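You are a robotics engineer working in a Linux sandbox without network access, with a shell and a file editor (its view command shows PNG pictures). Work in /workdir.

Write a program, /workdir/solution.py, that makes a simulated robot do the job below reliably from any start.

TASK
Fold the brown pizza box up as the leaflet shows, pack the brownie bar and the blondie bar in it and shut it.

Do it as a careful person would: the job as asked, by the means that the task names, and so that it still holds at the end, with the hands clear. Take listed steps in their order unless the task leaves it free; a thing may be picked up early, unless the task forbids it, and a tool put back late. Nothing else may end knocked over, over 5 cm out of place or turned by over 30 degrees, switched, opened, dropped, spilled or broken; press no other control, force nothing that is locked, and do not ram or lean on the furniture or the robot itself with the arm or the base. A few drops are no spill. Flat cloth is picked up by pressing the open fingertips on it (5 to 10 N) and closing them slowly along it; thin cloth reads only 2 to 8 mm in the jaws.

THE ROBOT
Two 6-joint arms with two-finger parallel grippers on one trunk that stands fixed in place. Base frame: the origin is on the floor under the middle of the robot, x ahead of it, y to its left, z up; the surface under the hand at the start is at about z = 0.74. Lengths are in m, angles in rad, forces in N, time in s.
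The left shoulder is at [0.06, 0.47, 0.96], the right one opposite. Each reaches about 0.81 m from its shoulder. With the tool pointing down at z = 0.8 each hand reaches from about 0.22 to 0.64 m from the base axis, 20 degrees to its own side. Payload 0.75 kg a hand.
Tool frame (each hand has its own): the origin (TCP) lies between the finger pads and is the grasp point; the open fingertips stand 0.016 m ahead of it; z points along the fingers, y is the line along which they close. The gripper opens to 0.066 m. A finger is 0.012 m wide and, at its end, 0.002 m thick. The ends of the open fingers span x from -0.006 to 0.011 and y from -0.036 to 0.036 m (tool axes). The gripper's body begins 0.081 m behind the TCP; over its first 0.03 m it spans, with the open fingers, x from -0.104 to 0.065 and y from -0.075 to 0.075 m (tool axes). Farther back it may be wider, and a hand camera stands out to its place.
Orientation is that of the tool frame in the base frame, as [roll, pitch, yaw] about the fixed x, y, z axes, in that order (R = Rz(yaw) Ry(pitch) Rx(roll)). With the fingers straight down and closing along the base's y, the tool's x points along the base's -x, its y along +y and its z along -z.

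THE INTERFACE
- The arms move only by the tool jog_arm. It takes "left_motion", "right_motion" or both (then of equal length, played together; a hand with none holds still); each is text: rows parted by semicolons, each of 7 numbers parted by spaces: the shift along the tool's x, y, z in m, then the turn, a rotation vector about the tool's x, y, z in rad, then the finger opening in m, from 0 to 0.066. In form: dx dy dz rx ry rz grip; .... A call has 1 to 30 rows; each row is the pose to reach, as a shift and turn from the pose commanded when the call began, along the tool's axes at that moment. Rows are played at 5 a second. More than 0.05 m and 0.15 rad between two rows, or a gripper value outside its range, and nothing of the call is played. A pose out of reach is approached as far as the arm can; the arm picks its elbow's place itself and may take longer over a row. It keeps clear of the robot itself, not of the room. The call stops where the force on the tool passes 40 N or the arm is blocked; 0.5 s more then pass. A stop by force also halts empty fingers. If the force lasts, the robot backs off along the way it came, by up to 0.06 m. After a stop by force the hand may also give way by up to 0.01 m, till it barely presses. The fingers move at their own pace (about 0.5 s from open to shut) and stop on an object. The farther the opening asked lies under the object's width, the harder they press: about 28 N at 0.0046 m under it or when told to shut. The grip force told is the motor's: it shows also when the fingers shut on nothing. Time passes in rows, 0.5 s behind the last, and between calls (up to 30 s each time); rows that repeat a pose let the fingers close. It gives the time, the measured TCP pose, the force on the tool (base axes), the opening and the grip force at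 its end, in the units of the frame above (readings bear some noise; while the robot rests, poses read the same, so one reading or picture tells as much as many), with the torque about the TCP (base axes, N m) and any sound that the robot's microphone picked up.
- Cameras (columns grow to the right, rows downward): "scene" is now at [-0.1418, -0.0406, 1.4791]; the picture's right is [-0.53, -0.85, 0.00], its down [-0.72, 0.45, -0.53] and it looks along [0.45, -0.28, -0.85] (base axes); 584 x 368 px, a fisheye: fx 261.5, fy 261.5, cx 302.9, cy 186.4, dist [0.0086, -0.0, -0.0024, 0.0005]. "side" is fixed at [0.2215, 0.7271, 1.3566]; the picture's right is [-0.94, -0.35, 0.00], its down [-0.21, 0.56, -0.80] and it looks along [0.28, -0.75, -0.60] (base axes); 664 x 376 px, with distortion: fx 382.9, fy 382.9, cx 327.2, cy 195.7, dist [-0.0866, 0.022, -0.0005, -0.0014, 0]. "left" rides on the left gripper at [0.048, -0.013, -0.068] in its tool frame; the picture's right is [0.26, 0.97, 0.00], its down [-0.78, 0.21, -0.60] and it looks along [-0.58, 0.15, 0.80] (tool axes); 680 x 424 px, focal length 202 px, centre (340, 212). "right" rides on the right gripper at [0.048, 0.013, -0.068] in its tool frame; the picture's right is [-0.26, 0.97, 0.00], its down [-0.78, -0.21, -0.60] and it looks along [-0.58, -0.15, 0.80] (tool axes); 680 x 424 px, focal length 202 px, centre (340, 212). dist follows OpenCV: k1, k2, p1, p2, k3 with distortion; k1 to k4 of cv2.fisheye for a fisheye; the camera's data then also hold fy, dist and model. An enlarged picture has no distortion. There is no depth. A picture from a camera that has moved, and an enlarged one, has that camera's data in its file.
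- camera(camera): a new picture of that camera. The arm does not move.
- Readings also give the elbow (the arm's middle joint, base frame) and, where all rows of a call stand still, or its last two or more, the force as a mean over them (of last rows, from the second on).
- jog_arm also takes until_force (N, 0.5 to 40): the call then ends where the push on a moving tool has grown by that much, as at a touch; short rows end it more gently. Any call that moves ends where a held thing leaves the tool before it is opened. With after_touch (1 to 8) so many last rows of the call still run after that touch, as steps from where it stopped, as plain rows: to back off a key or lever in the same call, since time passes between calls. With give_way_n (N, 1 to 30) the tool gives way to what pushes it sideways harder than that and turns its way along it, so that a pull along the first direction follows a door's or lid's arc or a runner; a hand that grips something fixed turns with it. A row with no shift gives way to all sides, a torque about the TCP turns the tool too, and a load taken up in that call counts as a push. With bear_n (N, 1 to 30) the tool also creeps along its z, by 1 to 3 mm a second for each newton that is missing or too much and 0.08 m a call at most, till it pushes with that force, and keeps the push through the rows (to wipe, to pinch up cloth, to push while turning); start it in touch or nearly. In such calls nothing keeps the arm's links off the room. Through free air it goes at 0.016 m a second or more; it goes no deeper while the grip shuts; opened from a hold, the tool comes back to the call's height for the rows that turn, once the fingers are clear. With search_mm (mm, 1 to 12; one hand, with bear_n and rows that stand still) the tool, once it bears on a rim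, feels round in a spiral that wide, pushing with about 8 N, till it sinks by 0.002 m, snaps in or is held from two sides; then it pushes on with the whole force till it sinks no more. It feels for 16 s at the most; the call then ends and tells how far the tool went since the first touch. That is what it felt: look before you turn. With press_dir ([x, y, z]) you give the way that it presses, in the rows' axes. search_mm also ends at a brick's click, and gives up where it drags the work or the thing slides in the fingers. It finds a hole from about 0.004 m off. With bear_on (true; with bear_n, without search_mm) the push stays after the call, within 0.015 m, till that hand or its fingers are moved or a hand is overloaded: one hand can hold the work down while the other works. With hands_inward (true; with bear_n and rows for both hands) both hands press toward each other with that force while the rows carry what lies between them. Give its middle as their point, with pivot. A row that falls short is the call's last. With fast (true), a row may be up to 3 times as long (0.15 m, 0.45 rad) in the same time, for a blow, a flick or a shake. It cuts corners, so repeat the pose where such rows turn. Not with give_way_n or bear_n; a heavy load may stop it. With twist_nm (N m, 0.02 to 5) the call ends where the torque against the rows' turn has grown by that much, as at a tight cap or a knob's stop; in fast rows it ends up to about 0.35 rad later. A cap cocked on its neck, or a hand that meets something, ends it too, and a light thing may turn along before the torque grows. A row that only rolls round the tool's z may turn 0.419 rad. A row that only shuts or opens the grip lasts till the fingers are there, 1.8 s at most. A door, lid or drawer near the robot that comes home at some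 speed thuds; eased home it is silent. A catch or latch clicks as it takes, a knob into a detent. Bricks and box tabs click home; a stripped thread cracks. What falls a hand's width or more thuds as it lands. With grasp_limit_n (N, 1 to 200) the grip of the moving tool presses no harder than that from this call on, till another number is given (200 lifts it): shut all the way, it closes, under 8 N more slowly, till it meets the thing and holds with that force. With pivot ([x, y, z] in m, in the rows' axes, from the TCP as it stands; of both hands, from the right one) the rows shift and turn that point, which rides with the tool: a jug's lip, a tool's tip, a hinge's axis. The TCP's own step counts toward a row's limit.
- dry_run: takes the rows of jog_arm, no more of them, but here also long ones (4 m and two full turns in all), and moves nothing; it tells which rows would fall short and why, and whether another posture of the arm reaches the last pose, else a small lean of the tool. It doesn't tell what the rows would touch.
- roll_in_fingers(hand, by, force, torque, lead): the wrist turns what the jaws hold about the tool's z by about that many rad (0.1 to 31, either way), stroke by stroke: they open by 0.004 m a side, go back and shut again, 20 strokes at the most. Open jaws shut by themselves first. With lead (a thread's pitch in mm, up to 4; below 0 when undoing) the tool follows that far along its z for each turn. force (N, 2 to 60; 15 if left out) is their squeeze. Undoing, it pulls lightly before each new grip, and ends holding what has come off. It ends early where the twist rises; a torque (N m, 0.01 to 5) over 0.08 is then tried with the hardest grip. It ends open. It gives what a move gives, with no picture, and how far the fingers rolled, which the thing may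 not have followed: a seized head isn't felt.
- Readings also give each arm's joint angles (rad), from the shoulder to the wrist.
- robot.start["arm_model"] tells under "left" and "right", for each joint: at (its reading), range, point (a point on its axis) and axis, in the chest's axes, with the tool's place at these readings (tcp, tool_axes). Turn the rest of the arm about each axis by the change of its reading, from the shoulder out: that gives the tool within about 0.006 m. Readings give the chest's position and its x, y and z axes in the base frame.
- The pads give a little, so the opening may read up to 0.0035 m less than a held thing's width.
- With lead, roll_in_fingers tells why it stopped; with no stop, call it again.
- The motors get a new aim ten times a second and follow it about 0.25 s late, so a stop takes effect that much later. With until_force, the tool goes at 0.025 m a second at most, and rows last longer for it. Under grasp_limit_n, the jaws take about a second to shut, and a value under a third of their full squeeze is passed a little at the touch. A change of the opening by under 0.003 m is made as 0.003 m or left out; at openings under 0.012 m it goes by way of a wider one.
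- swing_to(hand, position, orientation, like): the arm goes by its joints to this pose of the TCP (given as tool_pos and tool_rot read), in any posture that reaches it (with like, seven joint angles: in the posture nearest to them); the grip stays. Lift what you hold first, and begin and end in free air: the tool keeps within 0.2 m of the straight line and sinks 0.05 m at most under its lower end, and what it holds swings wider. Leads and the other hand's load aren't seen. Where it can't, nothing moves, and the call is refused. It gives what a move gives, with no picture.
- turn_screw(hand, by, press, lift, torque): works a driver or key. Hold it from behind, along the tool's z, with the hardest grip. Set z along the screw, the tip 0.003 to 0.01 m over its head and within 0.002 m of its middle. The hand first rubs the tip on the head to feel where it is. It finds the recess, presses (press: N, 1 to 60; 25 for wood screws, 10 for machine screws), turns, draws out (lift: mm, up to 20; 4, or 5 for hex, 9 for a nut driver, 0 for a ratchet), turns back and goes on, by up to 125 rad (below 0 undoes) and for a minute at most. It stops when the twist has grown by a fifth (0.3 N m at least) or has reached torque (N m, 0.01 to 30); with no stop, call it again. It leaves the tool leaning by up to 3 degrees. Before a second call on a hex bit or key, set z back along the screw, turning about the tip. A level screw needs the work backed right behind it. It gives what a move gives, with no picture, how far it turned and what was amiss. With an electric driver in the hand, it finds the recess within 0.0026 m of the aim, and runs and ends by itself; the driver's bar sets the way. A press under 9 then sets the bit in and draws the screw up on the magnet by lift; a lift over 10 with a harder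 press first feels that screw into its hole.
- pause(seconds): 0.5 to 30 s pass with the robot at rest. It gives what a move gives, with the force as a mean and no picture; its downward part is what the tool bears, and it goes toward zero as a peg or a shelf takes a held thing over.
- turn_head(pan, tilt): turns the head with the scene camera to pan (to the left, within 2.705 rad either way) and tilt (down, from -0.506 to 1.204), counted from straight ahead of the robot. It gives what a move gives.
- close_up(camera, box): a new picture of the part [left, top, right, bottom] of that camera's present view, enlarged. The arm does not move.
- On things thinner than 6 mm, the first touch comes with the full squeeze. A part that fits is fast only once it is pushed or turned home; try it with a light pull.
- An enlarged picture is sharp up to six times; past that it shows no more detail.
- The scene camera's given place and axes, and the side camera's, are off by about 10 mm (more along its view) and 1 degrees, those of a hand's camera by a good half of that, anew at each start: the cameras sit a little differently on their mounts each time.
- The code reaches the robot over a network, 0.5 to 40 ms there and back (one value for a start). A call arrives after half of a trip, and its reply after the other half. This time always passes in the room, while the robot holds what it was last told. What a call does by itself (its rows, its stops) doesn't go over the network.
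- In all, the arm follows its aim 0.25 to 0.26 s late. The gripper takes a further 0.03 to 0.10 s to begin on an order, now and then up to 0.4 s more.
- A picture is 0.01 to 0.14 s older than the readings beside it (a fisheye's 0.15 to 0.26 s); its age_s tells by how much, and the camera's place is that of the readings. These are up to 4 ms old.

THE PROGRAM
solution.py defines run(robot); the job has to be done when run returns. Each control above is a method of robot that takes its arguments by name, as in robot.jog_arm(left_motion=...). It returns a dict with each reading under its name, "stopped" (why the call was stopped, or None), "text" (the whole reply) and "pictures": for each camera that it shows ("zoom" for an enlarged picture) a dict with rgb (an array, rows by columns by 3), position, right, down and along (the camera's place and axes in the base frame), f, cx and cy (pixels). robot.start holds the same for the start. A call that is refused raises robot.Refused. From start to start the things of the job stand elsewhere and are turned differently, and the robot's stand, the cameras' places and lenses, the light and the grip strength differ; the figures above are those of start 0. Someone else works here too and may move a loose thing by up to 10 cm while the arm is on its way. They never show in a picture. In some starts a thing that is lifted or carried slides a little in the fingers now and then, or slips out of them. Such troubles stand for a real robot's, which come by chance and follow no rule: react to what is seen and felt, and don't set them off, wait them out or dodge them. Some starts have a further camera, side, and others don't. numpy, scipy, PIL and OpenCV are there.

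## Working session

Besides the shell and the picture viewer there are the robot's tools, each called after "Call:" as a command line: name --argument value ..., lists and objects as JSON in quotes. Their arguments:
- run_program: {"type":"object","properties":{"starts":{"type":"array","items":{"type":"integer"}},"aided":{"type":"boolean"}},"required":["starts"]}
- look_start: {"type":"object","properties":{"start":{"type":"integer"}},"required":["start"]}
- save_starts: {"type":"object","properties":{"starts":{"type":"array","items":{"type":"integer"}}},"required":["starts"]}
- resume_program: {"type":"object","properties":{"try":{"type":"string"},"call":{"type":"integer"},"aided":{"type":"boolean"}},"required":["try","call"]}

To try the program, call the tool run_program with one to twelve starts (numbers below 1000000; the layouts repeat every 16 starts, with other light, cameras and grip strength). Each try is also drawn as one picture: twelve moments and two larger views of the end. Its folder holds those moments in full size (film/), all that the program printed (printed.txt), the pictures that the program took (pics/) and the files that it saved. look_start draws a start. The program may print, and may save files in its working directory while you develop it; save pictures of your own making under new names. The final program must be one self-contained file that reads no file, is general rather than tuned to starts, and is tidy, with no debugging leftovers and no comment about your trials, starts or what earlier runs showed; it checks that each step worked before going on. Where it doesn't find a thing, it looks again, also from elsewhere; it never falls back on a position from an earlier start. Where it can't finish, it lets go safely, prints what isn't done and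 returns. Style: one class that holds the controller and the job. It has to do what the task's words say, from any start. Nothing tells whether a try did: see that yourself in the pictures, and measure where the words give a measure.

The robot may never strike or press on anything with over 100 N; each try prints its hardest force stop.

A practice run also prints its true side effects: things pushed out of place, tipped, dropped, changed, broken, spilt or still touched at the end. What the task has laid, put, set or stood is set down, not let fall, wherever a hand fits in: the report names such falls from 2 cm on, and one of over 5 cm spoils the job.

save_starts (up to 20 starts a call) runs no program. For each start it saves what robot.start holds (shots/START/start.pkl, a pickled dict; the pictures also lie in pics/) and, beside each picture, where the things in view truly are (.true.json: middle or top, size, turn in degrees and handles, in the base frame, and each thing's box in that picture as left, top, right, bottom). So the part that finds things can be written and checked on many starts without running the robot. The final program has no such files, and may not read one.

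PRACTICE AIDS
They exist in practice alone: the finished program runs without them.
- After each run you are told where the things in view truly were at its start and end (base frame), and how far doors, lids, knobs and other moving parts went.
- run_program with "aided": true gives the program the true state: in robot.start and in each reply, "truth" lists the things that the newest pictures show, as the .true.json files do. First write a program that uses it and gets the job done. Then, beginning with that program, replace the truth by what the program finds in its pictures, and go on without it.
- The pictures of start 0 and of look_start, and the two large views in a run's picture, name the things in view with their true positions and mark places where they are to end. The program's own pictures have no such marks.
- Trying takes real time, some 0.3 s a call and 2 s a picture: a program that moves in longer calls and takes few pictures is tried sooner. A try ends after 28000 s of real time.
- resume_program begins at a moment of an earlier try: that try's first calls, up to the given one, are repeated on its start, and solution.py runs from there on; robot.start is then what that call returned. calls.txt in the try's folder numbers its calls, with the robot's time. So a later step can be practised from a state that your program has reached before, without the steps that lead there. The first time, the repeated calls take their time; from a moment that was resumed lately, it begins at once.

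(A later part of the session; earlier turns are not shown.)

```bash
cd /workdir; sed -n 980,1460p job.py
```

```text
        arm, crease = self.right, np.array([55, -92.3, 55])

        def place(angle):
            press = cos(angle) * V - sin(angle) * Z
            finger = crease + 38 * (sin(angle) * V + cos(angle) * Z) - press * np.interp(angle, (0, 90, 180), (8, 2, 3))
            tilt = np.interp(angle, (60, 120), (15, 0))
            grip = np.clip((finger[1] + np.interp(angle, (0, 30, 130, 170), (96, 106, 106, 99))) / cos(tilt), 0, OPEN)
            return dict(point=finger - (V * cos(tilt) + Z * sin(tilt)) * grip / 2, grip=grip,
                        axes=self.facing(arm, sin(tilt) * V - cos(tilt) * Z, V),
                        force=press * np.interp(angle, (100, 130), (1, 0)))

        self.swing(arm, np.array([55, -185.0, 135]), place(0)['axes'], grip=0)
        self.line(arm, np.array([55, -185.0, 60]))
        self.settle(arm, tries=1)
        for angle in range(45, 90, 9):
            self.line(arm, np.array([55, -103 - 88 * cos(angle), 88 * sin(angle)]), force=V)
        for angle in range(0, 171, 10):
            self.line(arm, **place(angle), rows=2)
        self.line(arm, np.array([55, -92.5, 18]), grip=0, rows=4)
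        self.line(arm, rows=4)
        self.play()
        self.note('pinch', arm)

    def press_tabs(self):
        """Presses on top of the lightly pinched double wall until its tabs sit in their slots."""
        arm, spot, aside = self.left, np.array([-55, -88, 57.0]), np.array([-70, 30, 110.0])
        self.let_go(arm)
        self.limit_grip(self.right, 3)
        self.travel(arm, aside, self.facing(arm, np.array([0.36, -0.4, -1]), U), grip=0)
        self.line(arm, spot + 18 * Z)
        self.settle(arm)
        self.line(arm, spot, step=5)
        self.line(arm, force=-30 * Z)
        self.line(arm, rows=3)
        self.play()
        self.note(f"pressed {self.reading['right_grip_width']}", arm)
        self.line(self.right, grip=OPEN, rows=3)
        self.play(grasp_limit_n=200)
        self.let_go(arm, 75)
        self.line(arm, aside)
        self.stand_by(arm)
        self.rise(self.right, 90)

    def lock_front(self):
        if min(self.angles[name] for name in ('front', 'inner')) < 80:
            self.raise_front()
            self.roll_inner_wall()
            self.press_tabs()
            self.angles.update({name: 90.0 for name in PANELS if re.search('front|top|inner|side', name)})
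            self.look(self.right, {'front': (45, 90), 'inner': (45, 120)})
        if min(self.angles[name] for name in ('front', 'inner')) < 80:
            raise Setback('the tabs did not catch')

    def fold_back_ears(self):
        for which in SIDES:
            self.bend(which + ' back ear', 85, 150, self.fold_ear)

    def clamp(self, u):
        """Holds the box down by its front wall with the right hand."""
        arm = self.right
        self.travel(arm, np.array([u, -92.3, 33]), self.facing(arm, -Z, V), grip=40)
        self.settle(arm)
        self.line(arm, grip=0, rows=4)
        self.line(arm, force=-15 * Z)
        self.play()

    def unclamp(self):
        self.line(self.right, rows=2)
        self.line(self.right, grip=40, rows=4)
        self.rise(self.right, 90)

    def pry_lid(self):
        """Lifts the flat lid by friction on the flap's edge, so far that it stays ajar."""
        arm, edge = self.left, np.array([0, 374.3, 0])
        axes, corner = self.hook(arm, -V, 8)
        for attempt in range(7):
            self.hover(arm, edge + 40 * V + 130 * Z, axes, corner, OPEN, {'lid': (0, 35), 'back': (0, 20), 'flap': (0, 45)})
            if self.on_panel('flap', edge[:2])[0][2] > 15:
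                return
            self.hover(arm, edge + 8 * V + 45 * Z, axes, corner)
            start = self.catch(arm, edge + 5 * (attempt % 3) * U, -V, corner, 13)
            for angle in (0.3, 0.6, 1, 1.5, 2.2, 3, 4, 5, *range(7, 30, 2), *range(30, 52, 3)):
                along = cos(angle) * V + sin(angle) * Z
                self.line(arm, start + 227.6 * (along - V), tip=corner, force=-np.interp(angle, (30, 50), (13, 6)) * along)
            self.play()
            self.note('up', arm, corner, start + 227.6 * (along - V))
            self.line(self.right, force=self.right.force[2] * Z)
            self.line(arm, rows=10)
            for angle, radius in ((42, 235), (33, 255), (28, 285)):
                self.line(arm, (0, 146.7, 0) + radius * (cos(angle) * V + sin(angle) * Z), tip=corner)
        raise Setback('the lid would not come off the table')

    def raise_back(self):
        """Takes the lid by its flap and pulls the back wall upright with it."""
        arm, ajar = self.left, self.angles['back'] + self.angles['lid']

        def grasp(back, away=0):
            lid, flap = (np.interp(back, (0, 40, 90), angles) for angles in ((ajar, 8, 10), (50 - ajar, 15, -20)))
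            point, axes = self.on_panel('flap', (0, 350), {'back': back, 'lid': lid, 'flap': flap})
            return point + away * axes[:, 1], self.facing(arm, -axes[:, 1], axes[:, 2])

        axes = grasp(0)[1]
        lower = TIP - V * np.sign(axes[2, 1]) * 20
        outside, under = (np.maximum(self.on_panel('flap', (0, v))[0] + shift, (-np.inf, 0, 2))
                          for v, shift in ((374, 14 * (V - Z)), (355, -9 * Z)))
        self.travel(arm, outside + 6 * Z, axes, lower, grip=40, height=outside[2] + 60)
        self.settle(arm, tries=1)
        self.line(arm, outside, tip=lower, step=4)
        self.line(arm, under, tip=lower, step=6)
        self.line(arm, *grasp(0), grip=0, rows=6)
        self.line(arm, rows=3)
        self.play()
        self.note('pinched', arm)
        for back in range(0, 91, 5):
            self.line(arm, *grasp(back), force=np.interp(back, (20, 70), (0, 6)) * (cos(back) * V + sin(back) * Z))
        self.play()
        self.call('pause', seconds=4)
        self.note('held', arm)
        for back in range(85, 49, -5):
            self.line(arm, *grasp(back))
        self.line(arm, grip=40, rows=3)
        self.line(arm, *grasp(50, 70), grip=OPEN)
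        self.settle(arm, tries=1)
        self.angles.update(back=50, lid=0, flap=0)
        self.locate(arm, {'back': (0, 65), 'lid': (-10, 15), 'flap': (-10, 30)})

    def raise_lid(self):
        if self.angles['back'] < 15:
            self.drag(LID_WORK, 200, -25)
            self.hold_floor()
            self.pry_lid()
            self.raise_back()
        if self.angles['back'] < 15:
            raise Setback('the back wall did not come up')

    def hold_floor(self):
        """Holds the box down while its lid is worked on, unless the bars weigh it down."""
        if not self.packed:
            self.hold(self.right, 0, -20, (-0.1, -0.35), closing=V)

    def fold_lid_part(self, name, peak):
        self.hold_floor()
        if name == 'flap':
            self.pinch_fold(self.left, name, (0, 355), -V, -U, peak)
        else:
            sign = SIDES[name.split()[0]]
            if self.angles[name] < 35:
                self.pinch_fold(self.left, name, (122 * sign, 297), -V + 0.12 * sign * U, sign * U, 100, 0.5)
            if self.angles[name] > 35:
                self.pinch_fold(self.left, name, (125 * sign, 299), -V - (0.3 * sign + 0.04) * U, sign * U, peak, 12)

    def fold_lid(self):
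        for which in SIDES:
            self.bend(which + ' wing', 91, 154, self.fold_lid_part)
        self.bend('flap', 60, 115, self.fold_lid_part)
        self.park(*self.arms)

    # --------------------------------------------------------------- packing

    def in_box(self, place):
        """A place and turn on the table as a point and axes in the box's frame."""
        origin, frame = self.box_frame()
        return (np.array([*place[:2], TABLE]) - origin) @ frame, turn(Z, place[2] - self.box[2])

    def spot_bar(self, name):
        """Finds a bar with the scene camera, whose own place is trued up by the box."""
        self.park(*self.arms)
        for view in self.scene_views():
            fit = self.fit(view, self.box, self.angles, {'box': (0, 0, 0), 'camera': (12, 1)}, (10, 6, 3, 2))
            self.overview = fit.view if fit.sure else view
            if (place := self.find_bar(self.overview, name, WALL_WORK, 600, 4)) is not None:
                return place
        raise Setback(f'the {name} bar is nowhere to be seen')

    def blank_distance(self, places, boxes):
        """How far places on the table are from the blank as it slides through those poses."""
        edges = np.vstack([EDGES.place[:, :2] @ turn(Z, box[2])[:2, :2].T + box[:2] for box in boxes])
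        covered = [blank_panel((places - box[:2]) @ turn(Z, box[2])[:2, :2]) > 0 for box in boxes]
        return cKDTree(edges).query(places)[0] * ~np.any(covered, 0)

    def free_places(self, place, boxes):
        """The roomiest places for a bar on the bare table, clear of the blank and easily reached by the nearer arm."""
        top = self.from_above(self.overview, 0, WALL_WORK, 400, 4)
        own = (abs((top.places - place[:2]) @ turn(Z, place[2])[:2, :2]) < BAR[:2] / 2 + 20).all(2)
        free = (own | (top.light > 0.5) & (top.yellow + top.red < 0.25)) & (self.blank_distance(top.places, boxes) > 20)
        room = cv2.distanceTransform(np.uint8(np.pad(free, 1)), cv2.DIST_L2, 5)[1:-1, 1:-1] * top.cell
        reach = top.places - (60, 470 * np.sign(place[1]))
        room = np.min([sample(room, (top.places + step * unit(reach) - top.places[0, 0]) / top.cell + 0.5)
                       for step in (-42, 0, 42)], 0)
        worth = np.minimum(room, 60) - 0.15 * np.maximum(np.linalg.norm(reach, axis=2) - 530, 0)
        worth = worth - 0.02 * np.linalg.norm(top.places - place[:2], axis=2)
        goals = np.dstack([top.places, np.degrees(np.arctan2(reach[..., 1], reach[..., 0]))])[room > 36]
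        return goals[np.argsort(-worth[room > 36])[:40:8]]

    def comfortable(self, arm, point, axes):
        """Whether a hand can come down to a pose with a bent arm and wrist, clear of the robot's plate."""
        origin, frame = self.box_frame()
        point, axes = origin + frame @ (point - axes @ TIP), frame @ axes
        corners = point + HAND @ axes.T
        postures = np.array([inverse(point + up * Z, axes, arm.sign, UPRIGHT) for up in (0, 75)])
        return ((postures > JOINT_LOW + (0.1, 0.1, 0.24, 0.1, 2.2, 0.15)).all() and (postures < JOINT_HIGH - 0.12).all()
                and ((corners[:, 0] > PLATE[0] + 15) | (corners[:, 2] > PLATE[1] + 8)).all())

    def plan_move(self, place, goals, steepest):
        """The most upright way to take a bar to one of the goals: the arm, its tool's axes in the bar's
        frame at either end, and the goal. None if there is no way."""
        leans = itertools.product((9, 0, 18, -9, -18, *range(22, steepest + 1, 4)), (0, 6, -6, 12, -12),
                                  (0, 4, -4, 8, -8, 12, -12))
        leans = sorted(leans, key=lambda lean: abs(lean[0] - 5) + 4 * abs(lean[1]) + 1.5 * abs(lean[2]))
        point, axes = self.in_box(place)
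        for goal, (along, *asides), arm in itertools.product(goals, leans, (self.right, self.left)):
            first, last = (tool_axes((sin(along), sin(aside), -cos(along)), V) for aside in asides)
            end, end_axes = self.in_box(goal)
            for take in (first, turn(Z, 180) @ first):
                if self.comfortable(arm, point + 8 * Z, axes @ take) and self.comfortable(arm, end + 8 * Z, end_axes @ last):
                    return SimpleNamespace(arm=arm, take=take, put=last, goal=goal)
        return None

    def holds_bar(self, arm):
        return 43 < 1000 * self.reading[arm.name + '_grip_width'] < 57

    def pick_bar(self, name, place, planner):
        """Grips a bar gently across its middle and lifts it; returns the planner's way of moving it."""
        height, arm = 80, None
        for _ in range(12):
            if height > 40:
                plan = planner(place)
                if not plan:
                    raise Setback(f'the {name} bar is out of reach')
                if arm and arm is not plan.arm:
                    self.park(arm)
            point, axes = self.in_box(place)
            self.travel(plan.arm, point + height * Z, axes @ plan.take, grip=OPEN, height=height if arm is plan.arm else 90)
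            arm = plan.arm
            self.settle(arm)
            seen = self.find_bar(self.hand_view(arm), name, place, 180, 1.5)
            if seen is None:
                place, height, arm = self.spot_bar(name), 80, None
                continue
            change = seen - place
            change[2] = (change[2] + 90) % 180 - 90
            place = place + change
            if np.linalg.norm(change) > (40 if height > 40 else 10):
                height = 80
            elif height > 40:
                height = 36
            elif self.grip_bar(arm, place, plan.take):
                return plan
            else:
                height = 80
        raise Setback(f'the {name} bar could not be picked up')

    def grip_bar(self, arm, place, grasp):
        point, axes = self.in_box(place)
        self.line(arm, point + 30 * Z, axes @ grasp)
        self.line(arm, point + 8 * Z, step=8)
        self.settle(arm)
        self.limit_grip(arm, 4)
        self.line(arm, grip=0)
        self.line(arm, rows=6)
        self.play()
        self.note(f"gripped {self.reading[arm.name + '_grip_width']} {self.reading[arm.name + '_grip_force']}", arm, TIP, point)
        if self.holds_bar(arm):
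            self.line(arm, point + 30 * Z, step=6)
            self.play()
        if not self.holds_bar(arm):
            self.line(arm, grip=OPEN, rows=3)
        return self.holds_bar(arm)

    def move_bar(self, name, place, planner):
        """Takes a bar to where the planner says; returns where it is then seen."""
        plan = self.pick_bar(name, place, planner)
        arm, (point, axes) = plan.arm, self.in_box(plan.goal)
        self.travel(arm, point + 70 * Z, axes @ plan.put, height=75)
        self.settle(arm, tries=1)
        if self.holds_bar(arm):
            self.line(arm, point + 24 * Z, step=12)
            self.settle(arm, tries=1)
            self.line(arm, point + (8 + 15 * abs(plan.put[1, 2])) * Z, step=4)
            self.line(arm, rows=2)
            self.play()
            self.note('down', arm, TIP, point)
        self.line(arm, grip=61, rows=4)
        self.line(arm, rows=2)
        self.rise(arm, 80)
        self.limit_grip(arm, 200)
        self.line(arm, grip=OPEN)
        self.settle(arm, tries=1)
        self.locate(arm)
        seen = self.find_bar(self.hand_view(arm), name, plan.goal, 150, 1.5)
        self.park(arm)
        return self.spot_bar(name) if seen is None else seen

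    def clear_table(self):
        """Moves a bar aside if it lies where the blank is to be folded."""
        boxes = np.linspace(self.box, WALL_WORK, 6)
        outline = np.array(list(itertools.product(np.linspace(-0.5, 0.5, 5), repeat=2))) * BAR[:2]
        for name in BARS:
            place = self.spot_bar(name)
            for attempt in itertools.count():
                gap = self.blank_distance(place[:2] + outline @ turn(Z, place[2])[:2, :2].T, boxes).min()
                self.note(f'gap {gap:.0f}')
                if gap > 5:
                    break
                if attempt == 3:
                    raise Setback(f'the {name} bar is in the way')
                place = self.move_bar(name, place, lambda start: self.plan_move(start, self.free_places(start, boxes), 34))

    def lies_inside(self, place):
        point, axes = self.in_box(place)
        return (abs(point[:2]) + abs(axes[:2, :2]) @ BAR[:2] / 2 < 80).all()

    def plan_packing(self, place):
        """A way for a bar into the box or, if it lies too far off for that, to a nearer place."""
        slots = [v for v in (42, -30) if all(abs(v - taken) > 55 for taken in self.packed.values())]
        return (self.plan_move(place, [self.box + turn(Z, self.box[2]) @ (0, v, 0) for v in slots], 26)
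                or self.plan_move(place, self.free_places(place, [self.box]), 34))

    def pack(self):
        for name in BARS:
            if name not in self.packed:
                place = self.spot_bar(name)
                for attempt in itertools.count():
                    if self.lies_inside(place):
                        break
                    if attempt == 4:
                        raise Setback(f'the {name} bar is not in the box')
                    place = self.move_bar(name, place, self.plan_packing)
                self.note(f'packed {self.in_box(place)[0]} {place[2] - self.box[2]:.0f}')
                self.packed[name] = self.in_box(place)[0][1]

    # -------------------------------------------------------------- shutting

    def behind_lid(self, along, back, lid):
        point, axes = self.on_panel('lid', (0, 146.7 + along), {'back': back, 'lid': lid})
        return point - 3 * axes[:, 2]

    def swing_lid(self):
        """Pushes the lid over from behind until its wings are in, while the right hand stops the box."""
        arm, stop = self.left, self.right
        back, lid = self.angles['back'], self.angles['lid']
        states = [state for state in LID_SWING if sum(state[1:]) > back + lid] or LID_SWING[-1:]
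        if back + lid < 45:
            approach = self.behind_lid(182, back, lid) + np.array([(0, 40, 30), (0, 14, -30), (0, -12, -24)])
        else:
            outward = sin(back + lid) * V - cos(back + lid) * Z
            approach = self.behind_lid(states[0][0], back, lid) + np.outer((45, 25, 8), outward)
        self.travel(arm, approach[0], self.facing(arm, -V * sin(55) - Z * cos(55), U), grip=0)
        self.line(arm, approach[1])
        self.travel(stop, np.array([0, -125.0, 60]), self.facing(stop, V * sin(52) - Z * cos(52), U), grip=OPEN)
        self.settle(arm, stop, tries=1)
        self.line(stop, np.array([0, -110.0, 26]))
        self.line(stop, np.array([0, -98.0, 26]), step=4)
        self.line(arm, approach[2])
        for state in states:
            self.line(arm, self.behind_lid(*state), step=10 if state[2] < 50 else 6)
            if state[2] == 45:
                self.line(arm, rows=2)
                self.play()
                self.note('wings', arm, TIP, self.behind_lid(*state))
                if (self.pose(arm, TIP)[0] - self.behind_lid(*state)) @ unit(V + Z) > 8:
                    raise Setback('the wings did not go in')
        self.play()
        self.angles.update(back=90.0, lid=64.0)

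    def straddle(self, lid, flap, above=0):
        """The right hand's pose with one fingertip on the lid and the other on its flap."""
        spots = (self.on_panel(name, (0, v), {'lid': lid, 'flap': flap}) for name, v in (('lid', 294), ('flap', 357)))
        upper, lower = (point - axes[:, 2] for point, axes in spots)
        return dict(point=(upper + lower) / 2 + above * Z, grip=np.linalg.norm(upper - lower),
                    axes=self.facing(self.right, np.cross(upper - lower, U), upper - lower))

    def tuck_flap(self):
        """The right jaws take the lid over, squeeze its flap in and bring both down, while the left hand
        backs the box."""
        stop, arm, flap = self.left, self.right, self.angles['flap']
        self.line(arm, np.array([0, -135.0, 45]))
        self.line(arm, np.array([0, -135.0, 130]))
        self.line(arm, **self.straddle(64, flap, 35))
        self.settle(arm, tries=1)
        self.line(arm, **self.straddle(64, flap, 8), step=10)
        self.line(arm, **self.straddle(68, flap + 4), step=5)
        self.play()
        self.note('landed', arm, TIP, self.straddle(68, flap + 4)['point'])
        for point in ((0, 50, 105), (0, 125, 70), (0, 115, 38)):
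            self.line(stop, np.array(point), step=14)
        self.settle(stop, tries=1)
        self.line(stop, np.array([0, 96.5, 38]), force=-1.5 * V, step=4)
        self.play()
        self.note('backed', stop)
        for state in ((68, 85), (69, 100), (71, 111), (75, 113), (81, 110)):
            self.line(arm, **self.straddle(*state), force=1.5 * V, rows=3)
        self.play()
        self.note('tucked', arm, TIP, self.straddle(*state)['point'])
        for lid, tilt, grip in ((82, 20, 42), (82, 8, OPEN), (86, 8, OPEN), (90, 8, OPEN)):
            way = cos(tilt) * V + sin(tilt) * Z
            point = self.behind_lid(148, 90, lid) - 2 * Z - way * grip / 2
            self.line(arm, point, self.facing(arm, np.cross(way, U), way), grip=grip, rows=3)
        self.settle(arm, tries=3)
        self.call('pause', seconds=4)
        self.note('pressed', arm, TIP, point)
        self.line(stop, rows=4)
        self.line(stop, np.array([0, 130.0, 50]), step=6)
        self.line(stop, np.array([0, 200.0, 100]))
        self.play()
        self.line(arm, point + 25 * Z, step=6)
        self.line(arm, np.array([0, -170.0, 170]))
        self.park(stop)
        self.angles.update(back=88.0, lid=92.0, flap=88.0)

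    def shut(self):
        if self.angles['back'] + self.angles['lid'] < 120:
            self.fold_lid()
        self.swing_lid()
        self.tuck_flap()
        arm = self.right
        self.hover(arm, np.array([-40, -150.0, 110]), self.facing(arm, 0.3 * V - Z, U), ranges={'lid': (40, 95), 'back': (45, 90)})
        self.look(arm, {'lid': (40, 95), 'back': (45, 90)}, height=190)  # dev
        self.park(arm)  # dev
        self.look(self.left, {'lid': (40, 95), 'back': (45, 90)}, height=190)  # dev

    # --------------------------------------------------------------- the job

    def prepare(self):
        """Finds the blank, makes room for it and brings it within easy reach of both arms."""
        self.survey(90)
        self.calibrate()
        self.clear_table()
        start = self.box
        self.drag(WALL_WORK, 85, -130)
        if np.linalg.norm(self.box[:2] - start[:2]) > 100:
            self.park(*self.arms)
            self.calibrate()

    def stages(self):
        """The job in the leaflet's order: what is done, by which method, and which folds that moves."""
        lid = ('back', 'lid', 'flap')
        return [('finding the box', self.prepare, None),
                ('raising the side walls', self.raise_sides, ('near side', 'far side')),
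                ('folding the front ears in', self.fold_front_ears, ('near front ear', 'far front ear')),
                ('locking the front wall', self.lock_front, ('front', 'top', 'inner')),
                ('folding the back ears in', self.fold_back_ears, ('near back ear', 'far back ear')),
                ('raising the back wall', self.raise_lid, lid),
                ('folding the wings and the flap in', self.fold_lid, (*lid, 'near wing', 'far wing')),
                ('packing the bars', self.pack, ()),
                ('shutting the lid', self.shut, lid)]

    def persist(self, step, folds):
        """Does a stage. After a setback the hands draw back, the box is found anew and the stage goes on."""
        for attempt in range(4):
            try:
                if attempt:
                    self.withdraw()
                if attempt and folds is not None:
                    self.find_anew(folds)
                return step()
            except (Setback, self.robot.Refused) as trouble:
                self.note(f'SETBACK {trouble}')
                last = trouble
        raise Setback(last)

    def run(self, first=0):
        stages = self.stages()
        for number, (_, step, folds) in enumerate(stages):
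            if number < first:  # dev
                continue  # dev
            try:
                self.persist(step, folds)
                self.save(f'stage{number}')
            except Setback as trouble:
                print(f'Not done ({trouble}):', ', '.join(what for what, _, _ in stages[number:]))
                break
        try:
            self.withdraw()
        except (Setback, self.robot.Refused) as trouble:
            print(f'The hands could not be parked ({trouble}).')
```

```bash
cd /workdir; cat dev.py; cat mock.py; cat mk.sh; cat ev.py; cat show.py; cat e.py; cat tile.py; ls runs/047_start0 | head -80; ls -la --time-style=full-iso runs/047_start*/printed.txt
```

```text
"""dev harness: truth, checkpoints"""
import pickle,sys,time,os,traceback
from job import *
np.set_printoptions(precision=1,suppress=True,linewidth=220)
def nm(n):
    n=n.replace('brown pizza box ','').replace('left','near').replace('right','far').replace('lid wing','wing').replace('lid flap','flap')
    return {'front wall':'front','wall top':'top','inner wall':'inner','back wall':'back'}.get(n,n)
SHORT=lambda n:''.join(w[0] for w in n.split()).upper() if ' ' in n else n
def where():
    f=sys._getframe(1); names=[]
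    while f: names.append(f.f_code.co_name); f=f.f_back
    return '/'.join([n for n in names if n not in('queue','line','play','settle','call','jog_arm','travel','swing','rise','warn','persist','run','bend','hover') and n[0] not in '_<'][:2])
class Dev(PizzaBoxPacker):
    d=np.zeros(3)
    def __init__(s,robot,state=None):
        s.mock=(type(robot).__name__=='Mock'); s.n=0; s.truth={}; s.shots=[]; s.shown={}
        super().__init__(robot); s.absorb(robot.start)
        if state:
            s.__dict__.update(pickle.load(open('/workdir/runs/'+state+'.pkl','rb'))); s.shown={}; s.absorb(robot.start); s.mock=(type(robot).__name__=='Mock')
            if s.mock:
                for a in s.arms: robot.put(a.name,a.sent)
                s.reading=robot.st
            s.n0=s.n
    def resync(s):
        for a in s.arms: a.aim=s.joints(a); a.sent=a.aim-JOINT_SAG; a.force=NONE; a.grip=1000*s.reading[a.name+'_grip_width']
        if not s.mock: s.angles.update(s.true_angles())
    def absorb(s,r):
        for t in r.get('truth') or []: s.truth[nm(t['name'])]=t
    def call(s,control,**a):
        s.n+=1; r=super().call(control,**a); s.absorb(r)
        if r.get('stopped'): print('STOPPED',s.n,where(),r['stopped'][:90])
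        if not s.mock:
            for k in set(r)-set(s.robot.start)-{'stopped','pictures','truth','text'}:
                if 'sound' in k or 'heard' in k or k not in s.__dict__.setdefault('keys',set()): print('KEY',s.n,k,str(r[k])[:100]); s.__dict__.setdefault('keys',set()).add(k)
            for l in r.get('text','').split('\n'):
                if 'lick' in l or 'thud' in l: print('SOUND',s.n,l[:100])
        if control=='jog_arm' and ('short' in r.get('text','') or 'clear' in r.get('text','')): print('TEXT',[l for l in r['text'].split('\n') if 'short' in l or 'clear' in l])
        return r
    def save(s,name):
        print('CHECKPOINT',name,'call',s.n,'t',s.reading['clock'],flush=True)
        pickle.dump({k:v for k,v in s.__dict__.items() if k not in('robot','reading','shots')},open(name+'.pkl','wb'))
    def true_box(s):
        t=s.truth['brown pizza box']; y=t['yaw']; a=None
        for n in('back','front'):
            if n in s.truth and a is None:
                ax=s.truth[n]['axis']; a=np.degrees(np.arctan2(ax[1],ax[0])); a=(a+90)%180-90
        y=y+90*np.round((a-y)/90)
        if abs(a-y)<.6: y=a
        return np.array([t['centre'][0]*1000,t['centre'][1]*1000,y])
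    def true_angles(s): return {n:s.truth[n]['now'] for n in PANELS if n in s.truth and 'now' in s.truth[n]}
    def hand_view(s,arm):
        v=super().hand_view(arm)
        if s.truth:
            w=SimpleNamespace(**v.__dict__); w.rgb=v.rgb.astype(np.uint8)
            pickle.dump(dict(view=w,arm=arm.name,box=s.true_box(),angles=s.true_angles(),est=s.box.copy(),est_angles=dict(s.angles),truth=dict(s.truth),offsets=arm.offsets,mount=arm.mount),open(f'view{s.n:03d}.pkl','wb'))
        return v
    def fit(s,view,box,angles,spreads,reaches):
        if s.mock: return SimpleNamespace(view=view,box=s.box,angles=s.angles,good=np.ones(len(PANELS))*20,expected=np.ones(len(PANELS))*20,sure=True,score=1,doubt={k:1 for k in PANELS})
        return super().fit(view,box,angles,spreads,reaches)
    def queue(s,arm,joints,grip,force):
        super().queue(arm,joints,grip,NONE if s.mock else force); arm.force=force
        if s.mock and not s.__dict__.get('quick'):
            from mock import cloud
            from scipy.spatial import cKDTree
            G=np.stack(np.meshgrid(np.arange(-142,143,6.),np.arange(-204,376,6.),[0.]),-1).reshape(-1,3); k=blank_panel(G).astype(int)-1; G,k=G[k>=0],k[k>=0]
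            A,S=panel_poses(s.box,s.angles); P=np.einsum('nij,nj->ni',A[k],G)+S[k]
            d,i=cKDTree(P).query(cloud(joints+arm.offsets,arm.sign,grip,False)); j=d.argmin()
            if d[j]<6: print('WARN box',arm.name,list(PANELS)[k[i[j]]].replace(' ','_'),round(d[j]),where())
    def find_bar(s,view,name,*a):
        t=s.truth.get(name+' bar'); tr=t and np.array([*np.array(t['centre'][:2])*1000,t['yaw']])
        if s.mock:
            B=s.__dict__.setdefault('mbars',{})
            if a[1]==150: B[name]=a[0]; print('WARN moved',name,a[0],s.robot.calls)
            return B.get(name,tr)
        p=super().find_bar(view,name,*a)
        if t and p is not None and abs(tr-p).max()>8: print('   true-seen',tr-p)
        return p
    def holds_bar(s,arm): return (s.mock and sys._getframe(1).f_code.co_name!='withdraw') or super().holds_bar(arm)
    def find_fingers(s,*a):
        if not s.mock: return super().find_fingers(*a)
    def adjust(s,*a):
        if s.mock: return 0
        r=super().adjust(*a)
        for arm in s.arms: print('  ',np.degrees(arm.offsets),arm.mount[:3],np.degrees(arm.mount[3:]))
        return r
    def find_box(s,view,turns):
        if s.mock: return s.true_box() if turns==90 else s.box
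        return super().find_box(view,turns)
    def free_places(s,*a):
        if not s.mock: return super().free_places(*a)
        top=s.from_above
        def clean(*b):
            t=top(*b); x,y=np.moveaxis(t.places,-1,0); on=(x+y>250)&(x-y<872+(s.robot.n!=9)*100) if s.robot.n in(3,9,14) else (y>-500)&(x>230)
            t.light=1.*on; t.yellow=t.red=0*t.light
            for n in BARS:
                p=s.find_bar(None,n,0,0); t.light[(abs((t.places-p[:2])@turn(Z,p[2])[:2,:2])<BAR[:2]/2+6).all(-1)]=0
            return t
        s.from_above=clean; r=super().free_places(*a); del s.from_above; return r
    def interpret(s,view,ranges,slack):
        if s.mock and ranges:
            f=sys._getframe(2); f=f.f_back if f.f_code.co_name in('hover','look') else f; who=f.f_code.co_name; k=next(iter(ranges))
            s.angles.update({'pry':{k:25*f.f_locals.get('attempt',0)},'crease_side':{k:85},'pinch_fold':{k:sum(ranges[k])/1.1*.62-4},'raise_front':{'front':50},
                'pry_lid':{'flap':26*f.f_locals.get('attempt',0),'lid':7*f.f_locals.get('attempt',0)},'raise_back':dict(back=30,lid=8,flap=0)}.get(who,{}))
        return super().interpret(view,ranges,slack)
    def note_fit(s,view,fit,ranges,slack):
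        if not s.mock: pickle.dump((ranges,slack),open(f'args{s.n:03d}.pkl','wb'))
        o=[f'  fit#{s.n} {where().split("/")[-1] if 0 else sys._getframe(2).f_code.co_name} {fit.good.sum():.0f}/{fit.expected.sum():.0f}','' if fit.sure else 'UNSURE','dbox',fit.box-s.box]
        if s.truth:
            A=s.true_angles(); o+=['true-fit',s.true_box()-fit.box,' '.join(f'{SHORT(k)}:{fit.angles[k]:.0f}/{A[k]:.0f}' for k in A if abs(fit.angles[k]-A[k])>2.5 or abs(fit.angles[k]-s.angles[k])>1)]
        print(*o,flush=True)
    def note(s,tag,arm=None,tip=TIP,goal=None):
        o=[tag]
        if arm is not None:
            p=s.pose(arm,tip)[0]; o+=[p] if goal is None else ['err',p-goal]
        if s.truth:
            A=s.true_angles(); o.append(' '.join(f'{SHORT(k)}={v:.0f}' for k,v in A.items() if abs(v-s.shown.get(k,0))>1.5))
            s.shown.update({k:v for k,v in A.items() if abs(v-s.shown.get(k,0))>1.5})
            d=s.true_box()-s.box
            if abs(d-s.d).max()>1.0: o+=['BOX',d]; s.d=d
            if s.truth['brown pizza box'].get('tilt'): o+=['TILT',s.truth['brown pizza box']['tilt']]
        print(*o,flush=True)
"""kinematic dry run of solution.py: python3 mock.py START [STATE]"""
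import sys,pickle,runpy,json,glob
from job import *
def cloud(q,sg,g=66,fingers=True):
    P,R,_=forward(q,sg)
    def bx(lo,hi,st=14): return np.stack(np.meshgrid(*[np.linspace(a,b,int((b-a)/st)+2) for a,b in zip(lo,hi)]),-1).reshape(-1,3)
    pts=[bx((-104,-22,-135),(0,22,-81)),bx((-35,-75,-135),(35,75,-81)),bx((-25,-30,-200),(25,30,-135)),bx((35,-28 if sg>0 else -2,-100),(66,2 if sg>0 else 28,-64))]
    if fingers: pts+=[np.array([((6.2+.206*t if x>0 else -3.3-.377*t),k*(g/2+y*(2.9+t*.435)),16-t) for t in range(0,97,6) for x in(-1,1) for y in(0,1)]) for k in(-1,1)]
    return np.vstack(pts)@R.T+P
W={}
class Mock:
    mock=True
    class Refused(Exception): pass
    def __init__(s,n):
        s.start=pickle.load(open(f'/workdir/shots/{n%16}/start.pkl','rb'))
        s.start['truth']=[t for f in glob.glob(f'/workdir/shots/{n%16}/pics/*.true.json') for t in json.load(open(f))['things']]
        s.n=n%16; s.st=dict(s.start); s.t=0; s.cmd={}; s.calls=0
    def put(s,h,q,g=None):
        sg=1 if h=='left' else -1
        s.cmd[h]=q; P,Q,_=forward(q+JOINT_SAG,sg); s.st=dict(s.st)
        s.st[h+'_tool_pos']=P/1000; s.st[h+'_tool_rot']=Rotation.from_matrix(Q).as_euler('xyz'); s.st[h+'_joint angles']=np.insert(q+JOINT_SAG,2,0)
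        if g is not None: s.st[h+'_grip_width']=g
    def jog_arm(s,**k):
        from dev import where
        s.calls+=1; path={}
        for h,sg in(('left',1),('right',-1)):
            if h+'_motion' not in k: continue
            q=s.cmd.get(h,np.delete(s.st[h+'_joint angles'],2)-JOINT_SAG); p,R,_=forward(q,sg); pr=np.zeros(7)
            rows=k[h+'_motion'].split(';')
            for row in rows:
                x=np.array(row.split(),float)
                assert np.linalg.norm(x[:3]-pr[:3])<.05 and np.linalg.norm(spin_of(spin(pr[3:6]).T@spin(x[3:6])))<.15,'row too long'
                pr=x; P,Q=p+R@x[:3]*1000,R@spin(x[3:6]); q2=inverse(P,Q,sg,q)
                if abs(q2-q).max()>.45: print('FAST JOINT',h,np.round(q2-q,2),where())
                if abs(q2[4])<.2 or q2[2]<.42: print('WARN posture',h,(q2[[2,4]]*100).round(),where())
                q=q2; path.setdefault(h,[]).append((q+JOINT_SAG,x[6]*1000))
            s.put(h,q,x[6])
        from scipy.spatial import cKDTree
        a,b=map(np.array,{3:((365,622),(600,275)),9:((240,640),(495,378)),14:((350,535),(657,249))}.get(s.n,((595,380),(595,-320))))
        w=unit(b-a); nrm=np.array([-w[1],w[0]]); L=cKDTree([(*(a+(b-a)*i+nrm*.5*z),740+z) for i in np.linspace(0,1,50) for z in range(0,266,8)])
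        def warn(kind,d,limit,i,extra=''):
            key=kind+' '+where()
            if d<limit and d<W.get(key,(999,))[0]: W[key]=(d,f'call {s.calls} row {i}',*[forward(Q[k][0],1-2*k)[0].round() for k in(0,1)],extra)
        for i in range(len(rows)):
            Q=[path[h][i] if h in path else (np.delete(s.st[h+'_joint angles'],2),s.st[h+'_grip_width']*1000) for h in('left','right')]
            C=[cloud(q,1-2*k,g) for k,(q,g) in enumerate(Q)]
            d,j=cKDTree(C[0]).query(C[1]); m=d.argmin(); F=[forward(Q[k][0],1-2*k) for k in(0,1)]
            warn('hands',d[m],22,i,[((P-F[k][0])@F[k][1]).round() for k,P in enumerate((C[0][j[m]],C[1][m]))])
            for k,A in enumerate(C):
                d=np.hypot(np.maximum(A[:,0]-180,0),np.maximum(A[:,2]-833,0)); warn('plate',d.min(),15,i,((A[d.argmin()]-F[k][0])@F[k][1]).round())
                d=L.query(A)[0]; warn('leaflet',d.min(),25,i,((A[d.argmin()]-F[k][0])@F[k][1]).round())
                q=Q[k][0]; sg=1-2*k; el=np.array([60,470*sg,960])+spin(-sg*q[0]*Z)@spin(q[1]*V)@(60,0,300)
                warn('leaflet-arm',L.query(np.linspace(el,F[k][0]-200*F[k][1][:,2],15))[0].min()-40,25,i)
        s.t+=len(rows)*.2+.5; s.st['clock']=s.t; s.st['stopped']=None; return s.st
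    def __getattr__(s,n):
        def f(**k):
            s.t+=k.get('seconds',0); s.calls+=1; return s.st
        return f
if __name__=='__main__':
    import io,contextlib,os
    m=Mock(int(sys.argv[1])); f=io.StringIO(); os.chdir('/workdir/tmp')
    try:
        with contextlib.redirect_stdout(f): runpy.run_path('/workdir/solution.py')['run'](m)
    finally: print(*list({(l[:12],l.split()[-1]):l for l in f.getvalue().split('\n') if 'FAST' in l or 'WARN' in l or 'REACH' in l or 'SETBACK' in l or 'Not done' in l}.values())[:40],*[' '.join(map(str,(k,round(v[0]),*v[1:]))).replace('array','').replace(' ','',0) for k,v in W.items()],'time %.0f calls %d'%(m.t,m.calls),sep='\n')
#!/bin/bash
cd /workdir; printf '%s\n' "$@" | xargs -P2 -I{} sh -c 'python3 mock.py {} 2>&1 | tr -s " " > tmp/m{}.txt'
for n in "$@"; do echo "== $n"; grep -v "fold_ear 1[0-9] \|press_tabs.* 1[0-9] \|pry.* [3-9] call\|pry.* 1[0-9] call\|right flap\|\[407.7\|\[420.2" tmp/m$n.txt; done
"""python3 ev.py RUN [n..] : rerun interpret on dumped views; draws the listed ones"""
from vis import *
def load(f):
    d=pickle.load(open(f,'rb')); d['view'].rgb=d['view'].rgb.astype(np.float32)
    a=f.replace('view','args'); d['args']=pickle.load(open(a,'rb')) if os.path.exists(a) else None
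    return d
if __name__=='__main__':
  run=glob.glob(f'/workdir/runs/{sys.argv[1]}*')[0]; ims=[]; J=PizzaBoxPacker(Fake(0))
  R=eval(os.environ.get('R','None'))
  for f in sorted(glob.glob(run+'/view*.pkl')):
    n=int(f[-7:-4])
    if sys.argv[2:] and str(n) not in sys.argv[2:]: continue
    d=load(f)
    if not(R or d['args']): continue
    J.box=d['est']; J.angles=dict(d['est_angles']); t=time.time()
    rg,sl=(R,5) if R else d['args']
    fit=J.interpret(d['view'],rg or {},sl); A=d['angles']
    print(n,d['arm'],f'{fit.good.sum()}/{fit.expected.sum()}',fit.sure,d['box']-fit.box,' '.join(f'{SHORT(k)}:{fit.angles[k]:.0f}±{fit.doubt.get(k,0):.1f}/{A[k]:.0f}' for k in A if abs(fit.angles[k]-A[k])>2.5 or k in (rg or {})),'%.1fs'%(time.time()-t))
    if sys.argv[2:]: im=draw(J,fit.view,fit.box,fit.angles); cv2.putText(im,str(n),(10,40),0,1.2,(0,0,255),2); ims.append(im)
  if ims: tile(ims,cols=min(2,len(ims)),w=900,h=560)
"""python3 show.py RUN n n n ... : overlay of fits on dumped views (camera fit from truth)"""
from vis import *
run=glob.glob(f'/workdir/runs/{sys.argv[1]}*')[0]; ims=[]
J=PizzaBoxPacker(Fake(0))
for n in sys.argv[2:]:
    d=pickle.load(open(f'{run}/view{int(n):03d}.pkl','rb')); v=d['view']; v.rgb=v.rgb.astype(np.float32)
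    J.box=d['box']; J.angles.update(d['angles'])
    f=J.fit(v,J.box,J.angles,{'box':(0,0,0),'camera':(15,3)},(30,20,12,6,3,2)); print(n,f.good.sum(),f.expected.sum(),f.view.place-v.place)
    im=draw(J,f.view,f.box,f.angles); cv2.putText(im,n,(10,40),0,1.2,(0,0,255),2); ims.append(im)
tile(ims,cols=min(2,len(ims)),w=900,h=560)
"""edit helper: from e import *; rep(a,b); cut(first,last,new); done()"""
class S: s=open('/workdir/job.py').read()
def rep(a,b,n=1):
    assert S.s.count(a)==n,(S.s.count(a),a); S.s=S.s.replace(a,b)
def cut(first,last,new):
    i=S.s.index(first); j=S.s.index(last,i+1) if last else len(S.s); S.s=S.s[:i]+new+S.s[j:]
def done(): open('/workdir/job.py','w').write(S.s); compile(S.s,'job','exec')
import sys,cv2,numpy as np,os
def tile(files,out='tmp/a.png',cols=3,w=640,h=None):
    ims=[]
    for f in files:
        im=cv2.imread(f) if isinstance(f,str) else f
        hh=h or int(w*0.62)
        k=min(w/im.shape[1],hh/im.shape[0])
        im=cv2.resize(im,None,fx=k,fy=k,interpolation=cv2.INTER_AREA if k<1 else cv2.INTER_CUBIC)
        c=np.zeros((hh,w,3),np.uint8); c[:min(hh,im.shape[0]),:min(w,im.shape[1])]=im[:hh,:w]
        if isinstance(f,str): cv2.putText(c,os.path.basename(f)[:-4],(4,16),0,.55,(0,0,255),2)
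        ims.append(c)
    while len(ims)%cols: ims.append(ims[0]*0)
    cv2.imwrite(out,np.vstack([np.hstack(ims[i:i+cols]) for i in range(0,len(ims),cols)]))
if __name__=='__main__':
    tile(sys.argv[3:],cols=int(sys.argv[1]),w=int(sys.argv[2]))
args046.pkl
args055.pkl
args064.pkl
args073.pkl
args082.pkl
args091.pkl
args097.pkl
args103.pkl
args108.pkl
args114.pkl
args120.pkl
args124.pkl
args131.pkl
args136.pkl
args143.pkl
args146.pkl
args151.pkl
args153.pkl
args158.pkl
args160.pkl
args166.pkl
args171.pkl
args182.pkl
args188.pkl
args193.pkl
args200.pkl
args205.pkl
args212.pkl
args217.pkl
args229.pkl
args232.pkl
args238.pkl
args250.pkl
args253.pkl
args266.pkl
args269.pkl
calls.txt
film
film.png
pics
printed.txt
solution.py
stage0.pkl
stage1.pkl
stage2.pkl
stage3.pkl
view006.pkl
view008.pkl
view010.pkl
view012.pkl
view014.pkl
view016.pkl
view019.pkl
view021.pkl
view023.pkl
view025.pkl
view027.pkl
view029.pkl
view046.pkl
view055.pkl
view064.pkl
view073.pkl
view082.pkl
view091.pkl
view097.pkl
view103.pkl
view108.pkl
view114.pkl
view120.pkl
view124.pkl
view131.pkl
view136.pkl
view143.pkl
view146.pkl
view151.pkl
view153.pkl
view158.pkl
view160.pkl
view166.pkl
view171.pkl
-rw-r--r-- 1 agent agent 7808 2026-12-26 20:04:55.152903490 +0000 runs/047_start0/printed.txt
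-rw-r--r-- 1 agent agent 9387 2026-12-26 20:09:40.180915512 +0000 runs/047_start5/printed.txt
-rw-r--r-- 1 agent agent 1601 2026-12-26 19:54:34.344877305 +0000 runs/047_start6/printed.txt
-rw-r--r-- 1 agent agent 3802 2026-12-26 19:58:02.020886065 +0000 runs/047_start9/printed.txt
```

```bash
cd /workdir; grep -v "^KEY" runs/047_start0/printed.txt | cut -c1-220 | sed -n 1,120p
```

```text
box 0.78 [391. -36.  24.]  BOX [-20.  -31.   19.5]
321 of 351  BOX [-12.   13.   -0.5]
320 of 328 
198 of 233 
308 of 344 
213 of 238 
355 of 376 
370 of 390 
312 of 336 
345 of 359 
372 of 409 
264 of 278 
394 of 419 
adjusted 32 [6, 6]  BOX [-2.7  1.   0.6]
   [ 1.1 -0.3  0.2 -2.2 -1.6  4.1] [-1.9  5.7  5.7] [ 0.5 -0.9 -0.3]
   [-0.6 -0.2  0.4  0.5  0.2 -1.5] [-0.2 -2.9  0.2] [0.1 0.  0.5]
brownie 0.90 [ 291. -292.   18.] 
gap 30 
blondie 0.96 [ 531. -292.    2.] 
gap 57 
  fit#46 look 304/314  dbox [ 5.2 -7.4  8.5] true-fit [-2.2  1.4  0.8] 
  fit#55 look 308/326  dbox [ 4.8 -0.7  5.8] true-fit [-2.8  1.7  0.6] 
  fit#64 look 307/324  dbox [4.1 0.5 4.4] true-fit [-2.1  2.5  0.7] 
CHECKPOINT stage0 call 65 t 111.6
  fit#73 look 308/329  dbox [3.5 0.4 3.8] true-fit [-2.5  1.6  0.2] 
  fit#82 look 310/330  dbox [ 4.4 -0.6  2.9] true-fit [-2.4  1.6  0.5] 
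  fit#91 look 318/328  dbox [3.2 0.9 2.3] true-fit [-2.2  2.1  0.7] 
  fit#97 pry 270/296  dbox [ 0.1 -1.8 -0.1] true-fit [-1.4 -0.1  0.9] 
level 1.6  BOX [-1.4  0.1  0.9]
caught err [ 0.3 -2.8  1.6] 
lift err [-1.4 -2.6 -6.3] NS=19 BOX [ 0.6 -0.9  0.8]
scoop err [-2.4  1.3  1.1] NS=67
  fit#103 pry 285/304  dbox [ 2.6 -1.2  0.6] true-fit [-1.9  0.3  0.2] NS:30/31
  fit#108 pry 155/177  dbox [-7.6  3.  -0.1] true-fit [-3.3  3.4  0.3] 
level 4.2 NS=30 BOX [-3.   3.5  0.3]
caught err [-8.6 -5.8  6.2] 
lift err [-47.9 -23.2 -11.2] 
scoop err [-6.8 -8.4  3.1] FS=2
  fit#114 pry 163/168  dbox [-0.2  1.3 -0.2] true-fit [-1.8  3.2  0.5] FS:3/2
level 4.2  BOX [-1.7  3.2  0.5]
caught err [ 0.3 -2.8  7.8] FS=6
lift err [-3.1  0.5  0.2] FS=34
scoop err [ 2.9 -2.4  2.5] FS=68
  fit#120 pry 163/186  dbox [ 1.9  0.5 -0.2] true-fit [-4.7  2.7  0.8] FS:32/32 NS:28/30
  fit#124 hover 162/182  dbox [-2.2 -1.5  0.1] true-fit [-4.4  0.4  1.2] FS:31/31
125 err [5.3 2.3 5.2] FS=115 BOX [-3.9  0.9  1.2]
peak err [-0.7 -0.2 -0.1] FS=144 FFE=-13 FBE=-13
  fit#131 crease_side 182/221  dbox [-1.   0.4  0.6] true-fit [-2.8  0.5  0.6] FS:84/84 FFE:-1/-1 FBE:-3/-1 NS:30/30
  fit#136 hover 301/361  dbox [-5.1 -4.9 -0.3] true-fit [-2.5 -1.4  0.3] FS:83/84
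125 err [-3.7 -1.7 -0.4] FS=84 FFE=-1 FBE=-1 NS=122 BOX [-1.3 -0.8  0.3]
peak err [ 0.2  1.8 -0.1] NS=142 NFE=-10 NBE=-10
  fit#143 crease_side 275/328  dbox [-0.9 -1.5 -0.2] true-fit [0.6 0.7 0.5] FFE:0/-1 NS:87/83 NFE:1/-0
CHECKPOINT stage1 call 143 t 278.7
  fit#146 hover 119/176  dbox [-0.4 -3.7  1. ] true-fit [ 1.3  4.3 -0.5] FFE:2/-1 FBE:-3/-0 NS:87/83 NFE:-2/-0
peak err [1.5 8.2 2.2] NS=78 NFE=136 NBE=-0 BOX [ 0.4  5.4 -0.5]
  fit#151 pinch_fold 198/243  dbox [ 4.4  2.  -0.7] true-fit [-4.   3.4  0.2] FS:84/84 FFE:-2/-1 FBE:-4/-0 NS:86/81 NFE:76/78
  fit#153 hover 180/273  dbox [-1.5  1.9  0. ] true-fit [-2.7  1.6  0.2] FS:86/84 FFE:-4/-1 FBE:-4/-0 NS:86/81 NFE:79/78
peak err [ 2.2 -1.6  6.6] FS=86 FFE=136 NS=81 NFE=78 BOX [-1.2  1.4  0.7]
  fit#158 pinch_fold 138/192  dbox [ 2.1 -1.2  0.6] true-fit [-3.3  2.6  0.2] FS:85/84 FFE:78/78 FBE:-3/-0 NS:86/81
CHECKPOINT stage2 call 158 t 326.4
  fit#160 pry 65/86  dbox [-0.8 -1.9  0.3] true-fit [-2.4  4.6 -0.1] front:-2/0 top:-3/0 FBE:-3/-0 NS:86/81
level 0.6 FS=84 FFE=78 BOX [-2.5  4.7 -0.1]
caught err [1.8 1.4 0.9] 
lift err [2.4 0.9 0.1] top=13 inner=14
scoop err [ 1.7  1.5 -1.1] front=9 top=17 inner=44
  fit#166 pry 76/92  dbox [1.7 0.9 0.3] true-fit [-3.2  3.9  0.1] front:-4/-0 top:-2/4 inner:30/18 FS:86/84 FBE:-3/-0 NS:86/81
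front up [ -0.2 -94.2  73.4] front=80 top=9 inner=26 FS=79 FFE=87 NS=78 NFE=87 BOX [-3.5  4.   0.1]
  fit#171 raise_front 217/224  dbox [-0.6  1.7 -0.4] true-fit [-2.9  2.4  0.5] front:44/43 top:-5/5 inner:27/19 FS:79/79 FFE:78/78 FBE:-1/-0 NS:79/78
pinch [ 63.3 -85.2  57.8] front=92 top=40 inner=48 FS=84 FFE=110 NS=84 NFE=110 BOX [-0.6  3.5  0.5]
pressed 0.0 [-54.1 -89.   59.2] top=82 inner=-6 FFE=113 NFE=113
TEXT ["right hand out of reach, approached as far as the arm can: row 1 (row 1: the arm can't take that pose from this posture; short by 0.0 m and 0.052 rad)"]
  fit#182 look 112/339 UNSURE dbox [-6.9  9.1 -0.4] true-fit [-25.7  43.4   2.7] front:89/52 top:91/43 inner:79/18 FS:99/84 FFE:90/83 FBE:3/-0 NS:90/83 NFE:90/82
CHECKPOINT stage3 call 182 t 396.8
  fit#188 hover 17/266 UNSURE dbox [-0.2 -1.3  0.3] true-fit [-37.3  61.8   2. ] front:90/51 top:90/43 inner:90/18 FS:90/83 FFE:90/82 FBE:-2/-0 NS:90/82 NFE:90/81
peak err [-2.3 -1.  -0.9] front=51 top=43 inner=18 FFE=82 NS=82 NFE=81 BOX [-37.6  60.5   2.3]
  fit#193 pinch_fold 62/323 UNSURE dbox [-8.   3.3 -0.8] true-fit [-29.6  57.1   3.1] front:90/51 top:90/43 inner:90/18 FS:90/83 FFE:90/82 FBE:0/-0 NS:90/82 NFE:90/81
  fit#200 hover 30/268 UNSURE dbox [-8.2 -1.5 -1. ] true-fit [-29.4  62.    3.3] front:90/52 top:90/43 inner:90/18 FS:90/83 FFE:90/82 NS:89/82 NFE:90/82
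peak err [-2.8 -0.2 -0.5] 
  fit#205 pinch_fold 70/329 UNSURE dbox [-8.5  9.1 -0.7] true-fit [-29.1  51.3   3. ] front:90/51 top:90/45 inner:90/19 FS:91/83 FFE:90/82 FBE:0/-0 NS:90/82 NFE:90/81
  fit#212 hover 16/268 UNSURE dbox [-0.2 -1.6  0.4] true-fit [-37.4  65.1   2.5] front:90/52 top:90/43 inner:90/18 FS:90/83 FFE:90/82 NS:90/82 NFE:90/81 NBE:-2/-0
peak err [-3.9  1.4 -2.5]  BOX [-37.6  63.5   2.9]
  fit#217 pinch_fold 60/322 UNSURE dbox [-7.2  1.7 -0.4] true-fit [-30.4  61.8   3.3] front:90/52 top:90/43 inner:90/18 FS:91/83 FFE:90/82 FBE:1/-0 NS:90/82 NFE:90/81
SETBACK the near back ear does not stay up 
box 0.85 [367.   44.   11.5] 
  fit#229 look 243/281  dbox [-11.7  17.2  -2. ] true-fit [-1.3  1.8  0.8] front:88/52 top:92/43 inner:92/18 FS:84/83 FFE:89/82 FBE:-2/-0 NS:87/82 NFE:91/81
  fit#232 look 318/373  dbox [ 1.5 -0.1  0.2] true-fit [-2.4  1.5  0.7] front:88/52 top:91/43 inner:91/18 FFE:85/82 NS:84/82 NFE:90/81
  fit#238 hover 78/248 UNSURE dbox [ 0.9  7.8 -0.1] true-fit [-12.4  45.7   0.1] front:88/5 top:91/43 inner:91/44 back:0/-3 FS:84/71 FFE:85/26 NFE:90/77
STOPPED 239 pinch_fold/fold_ear stopped in row 25 (left hand): the arm was blocked; the commanded pose is now the measured
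SETBACK stopped in row 25 (left hand): the arm was blocked; the commanded pose is now the measured one front=4 top=50 inner=39 back=-2 lid=-2 FS=70 FFE=27 NS=85 NFE=77 BOX [ 32.6  49.5 -12.6] TILT 2
box 0.90 [383.   80.    7.8] front=15 top=43 inner=18 back=-0 lid=0 FFE=45 NS=83 BOX [14.6 41.5 -2.8]
  fit#250 look 228/275  dbox [-9.2 20.6 -1.9] true-fit [-2.8  2.4  1. ] front:86/15 top:92/43 inner:93/18 FS:68/70 FFE:86/45 FBE:2/-0 NS:87/83 NFE:89/77 NBE:91/1
  fit#253 look 299/364  dbox [0.9 1.  0.1] true-fit [-3.3  1.3  0.9] front:86/15 top:92/43 inner:93/18 FFE:85/45 FBE:0/-0 NS:86/83 NFE:90/77 NBE:-7/1
REACH right [  54.5 -113.8   97.6] [ 0.9  1.2  0.3 -0.   1.7  0.8]  BOX [-3.3  1.1  0.9]
SETBACK a pose is out of reach 
box 0.89 [383.  76.   8.] 
  fit#266 look 225/274  dbox [-9.  23.5 -2.1] true-fit [-3.   3.5  1. ] front:86/15 top:92/43 inner:93/18 FFE:85/45 FBE:-1/-0 NS:87/83 NFE:90/77 NBE:-7/1
  fit#269 look 354/424  dbox [1.2 1.8 0.2] true-fit [-3.7  0.7  0.8] front:83/15 top:92/43 inner:92/18 FFE:87/45 NS:85/83 NFE:91/77 NBE:0/1
REACH right [  58.  -108.7   81.4] [ 0.9  1.3  0.2 -0.   1.7  0.8] 
SETBACK a pose is out of reach 
Not done (a pose is out of reach): folding the back ears in, raising the back wall, folding the wings and the flap in, packing the bars, shutting the lid
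```

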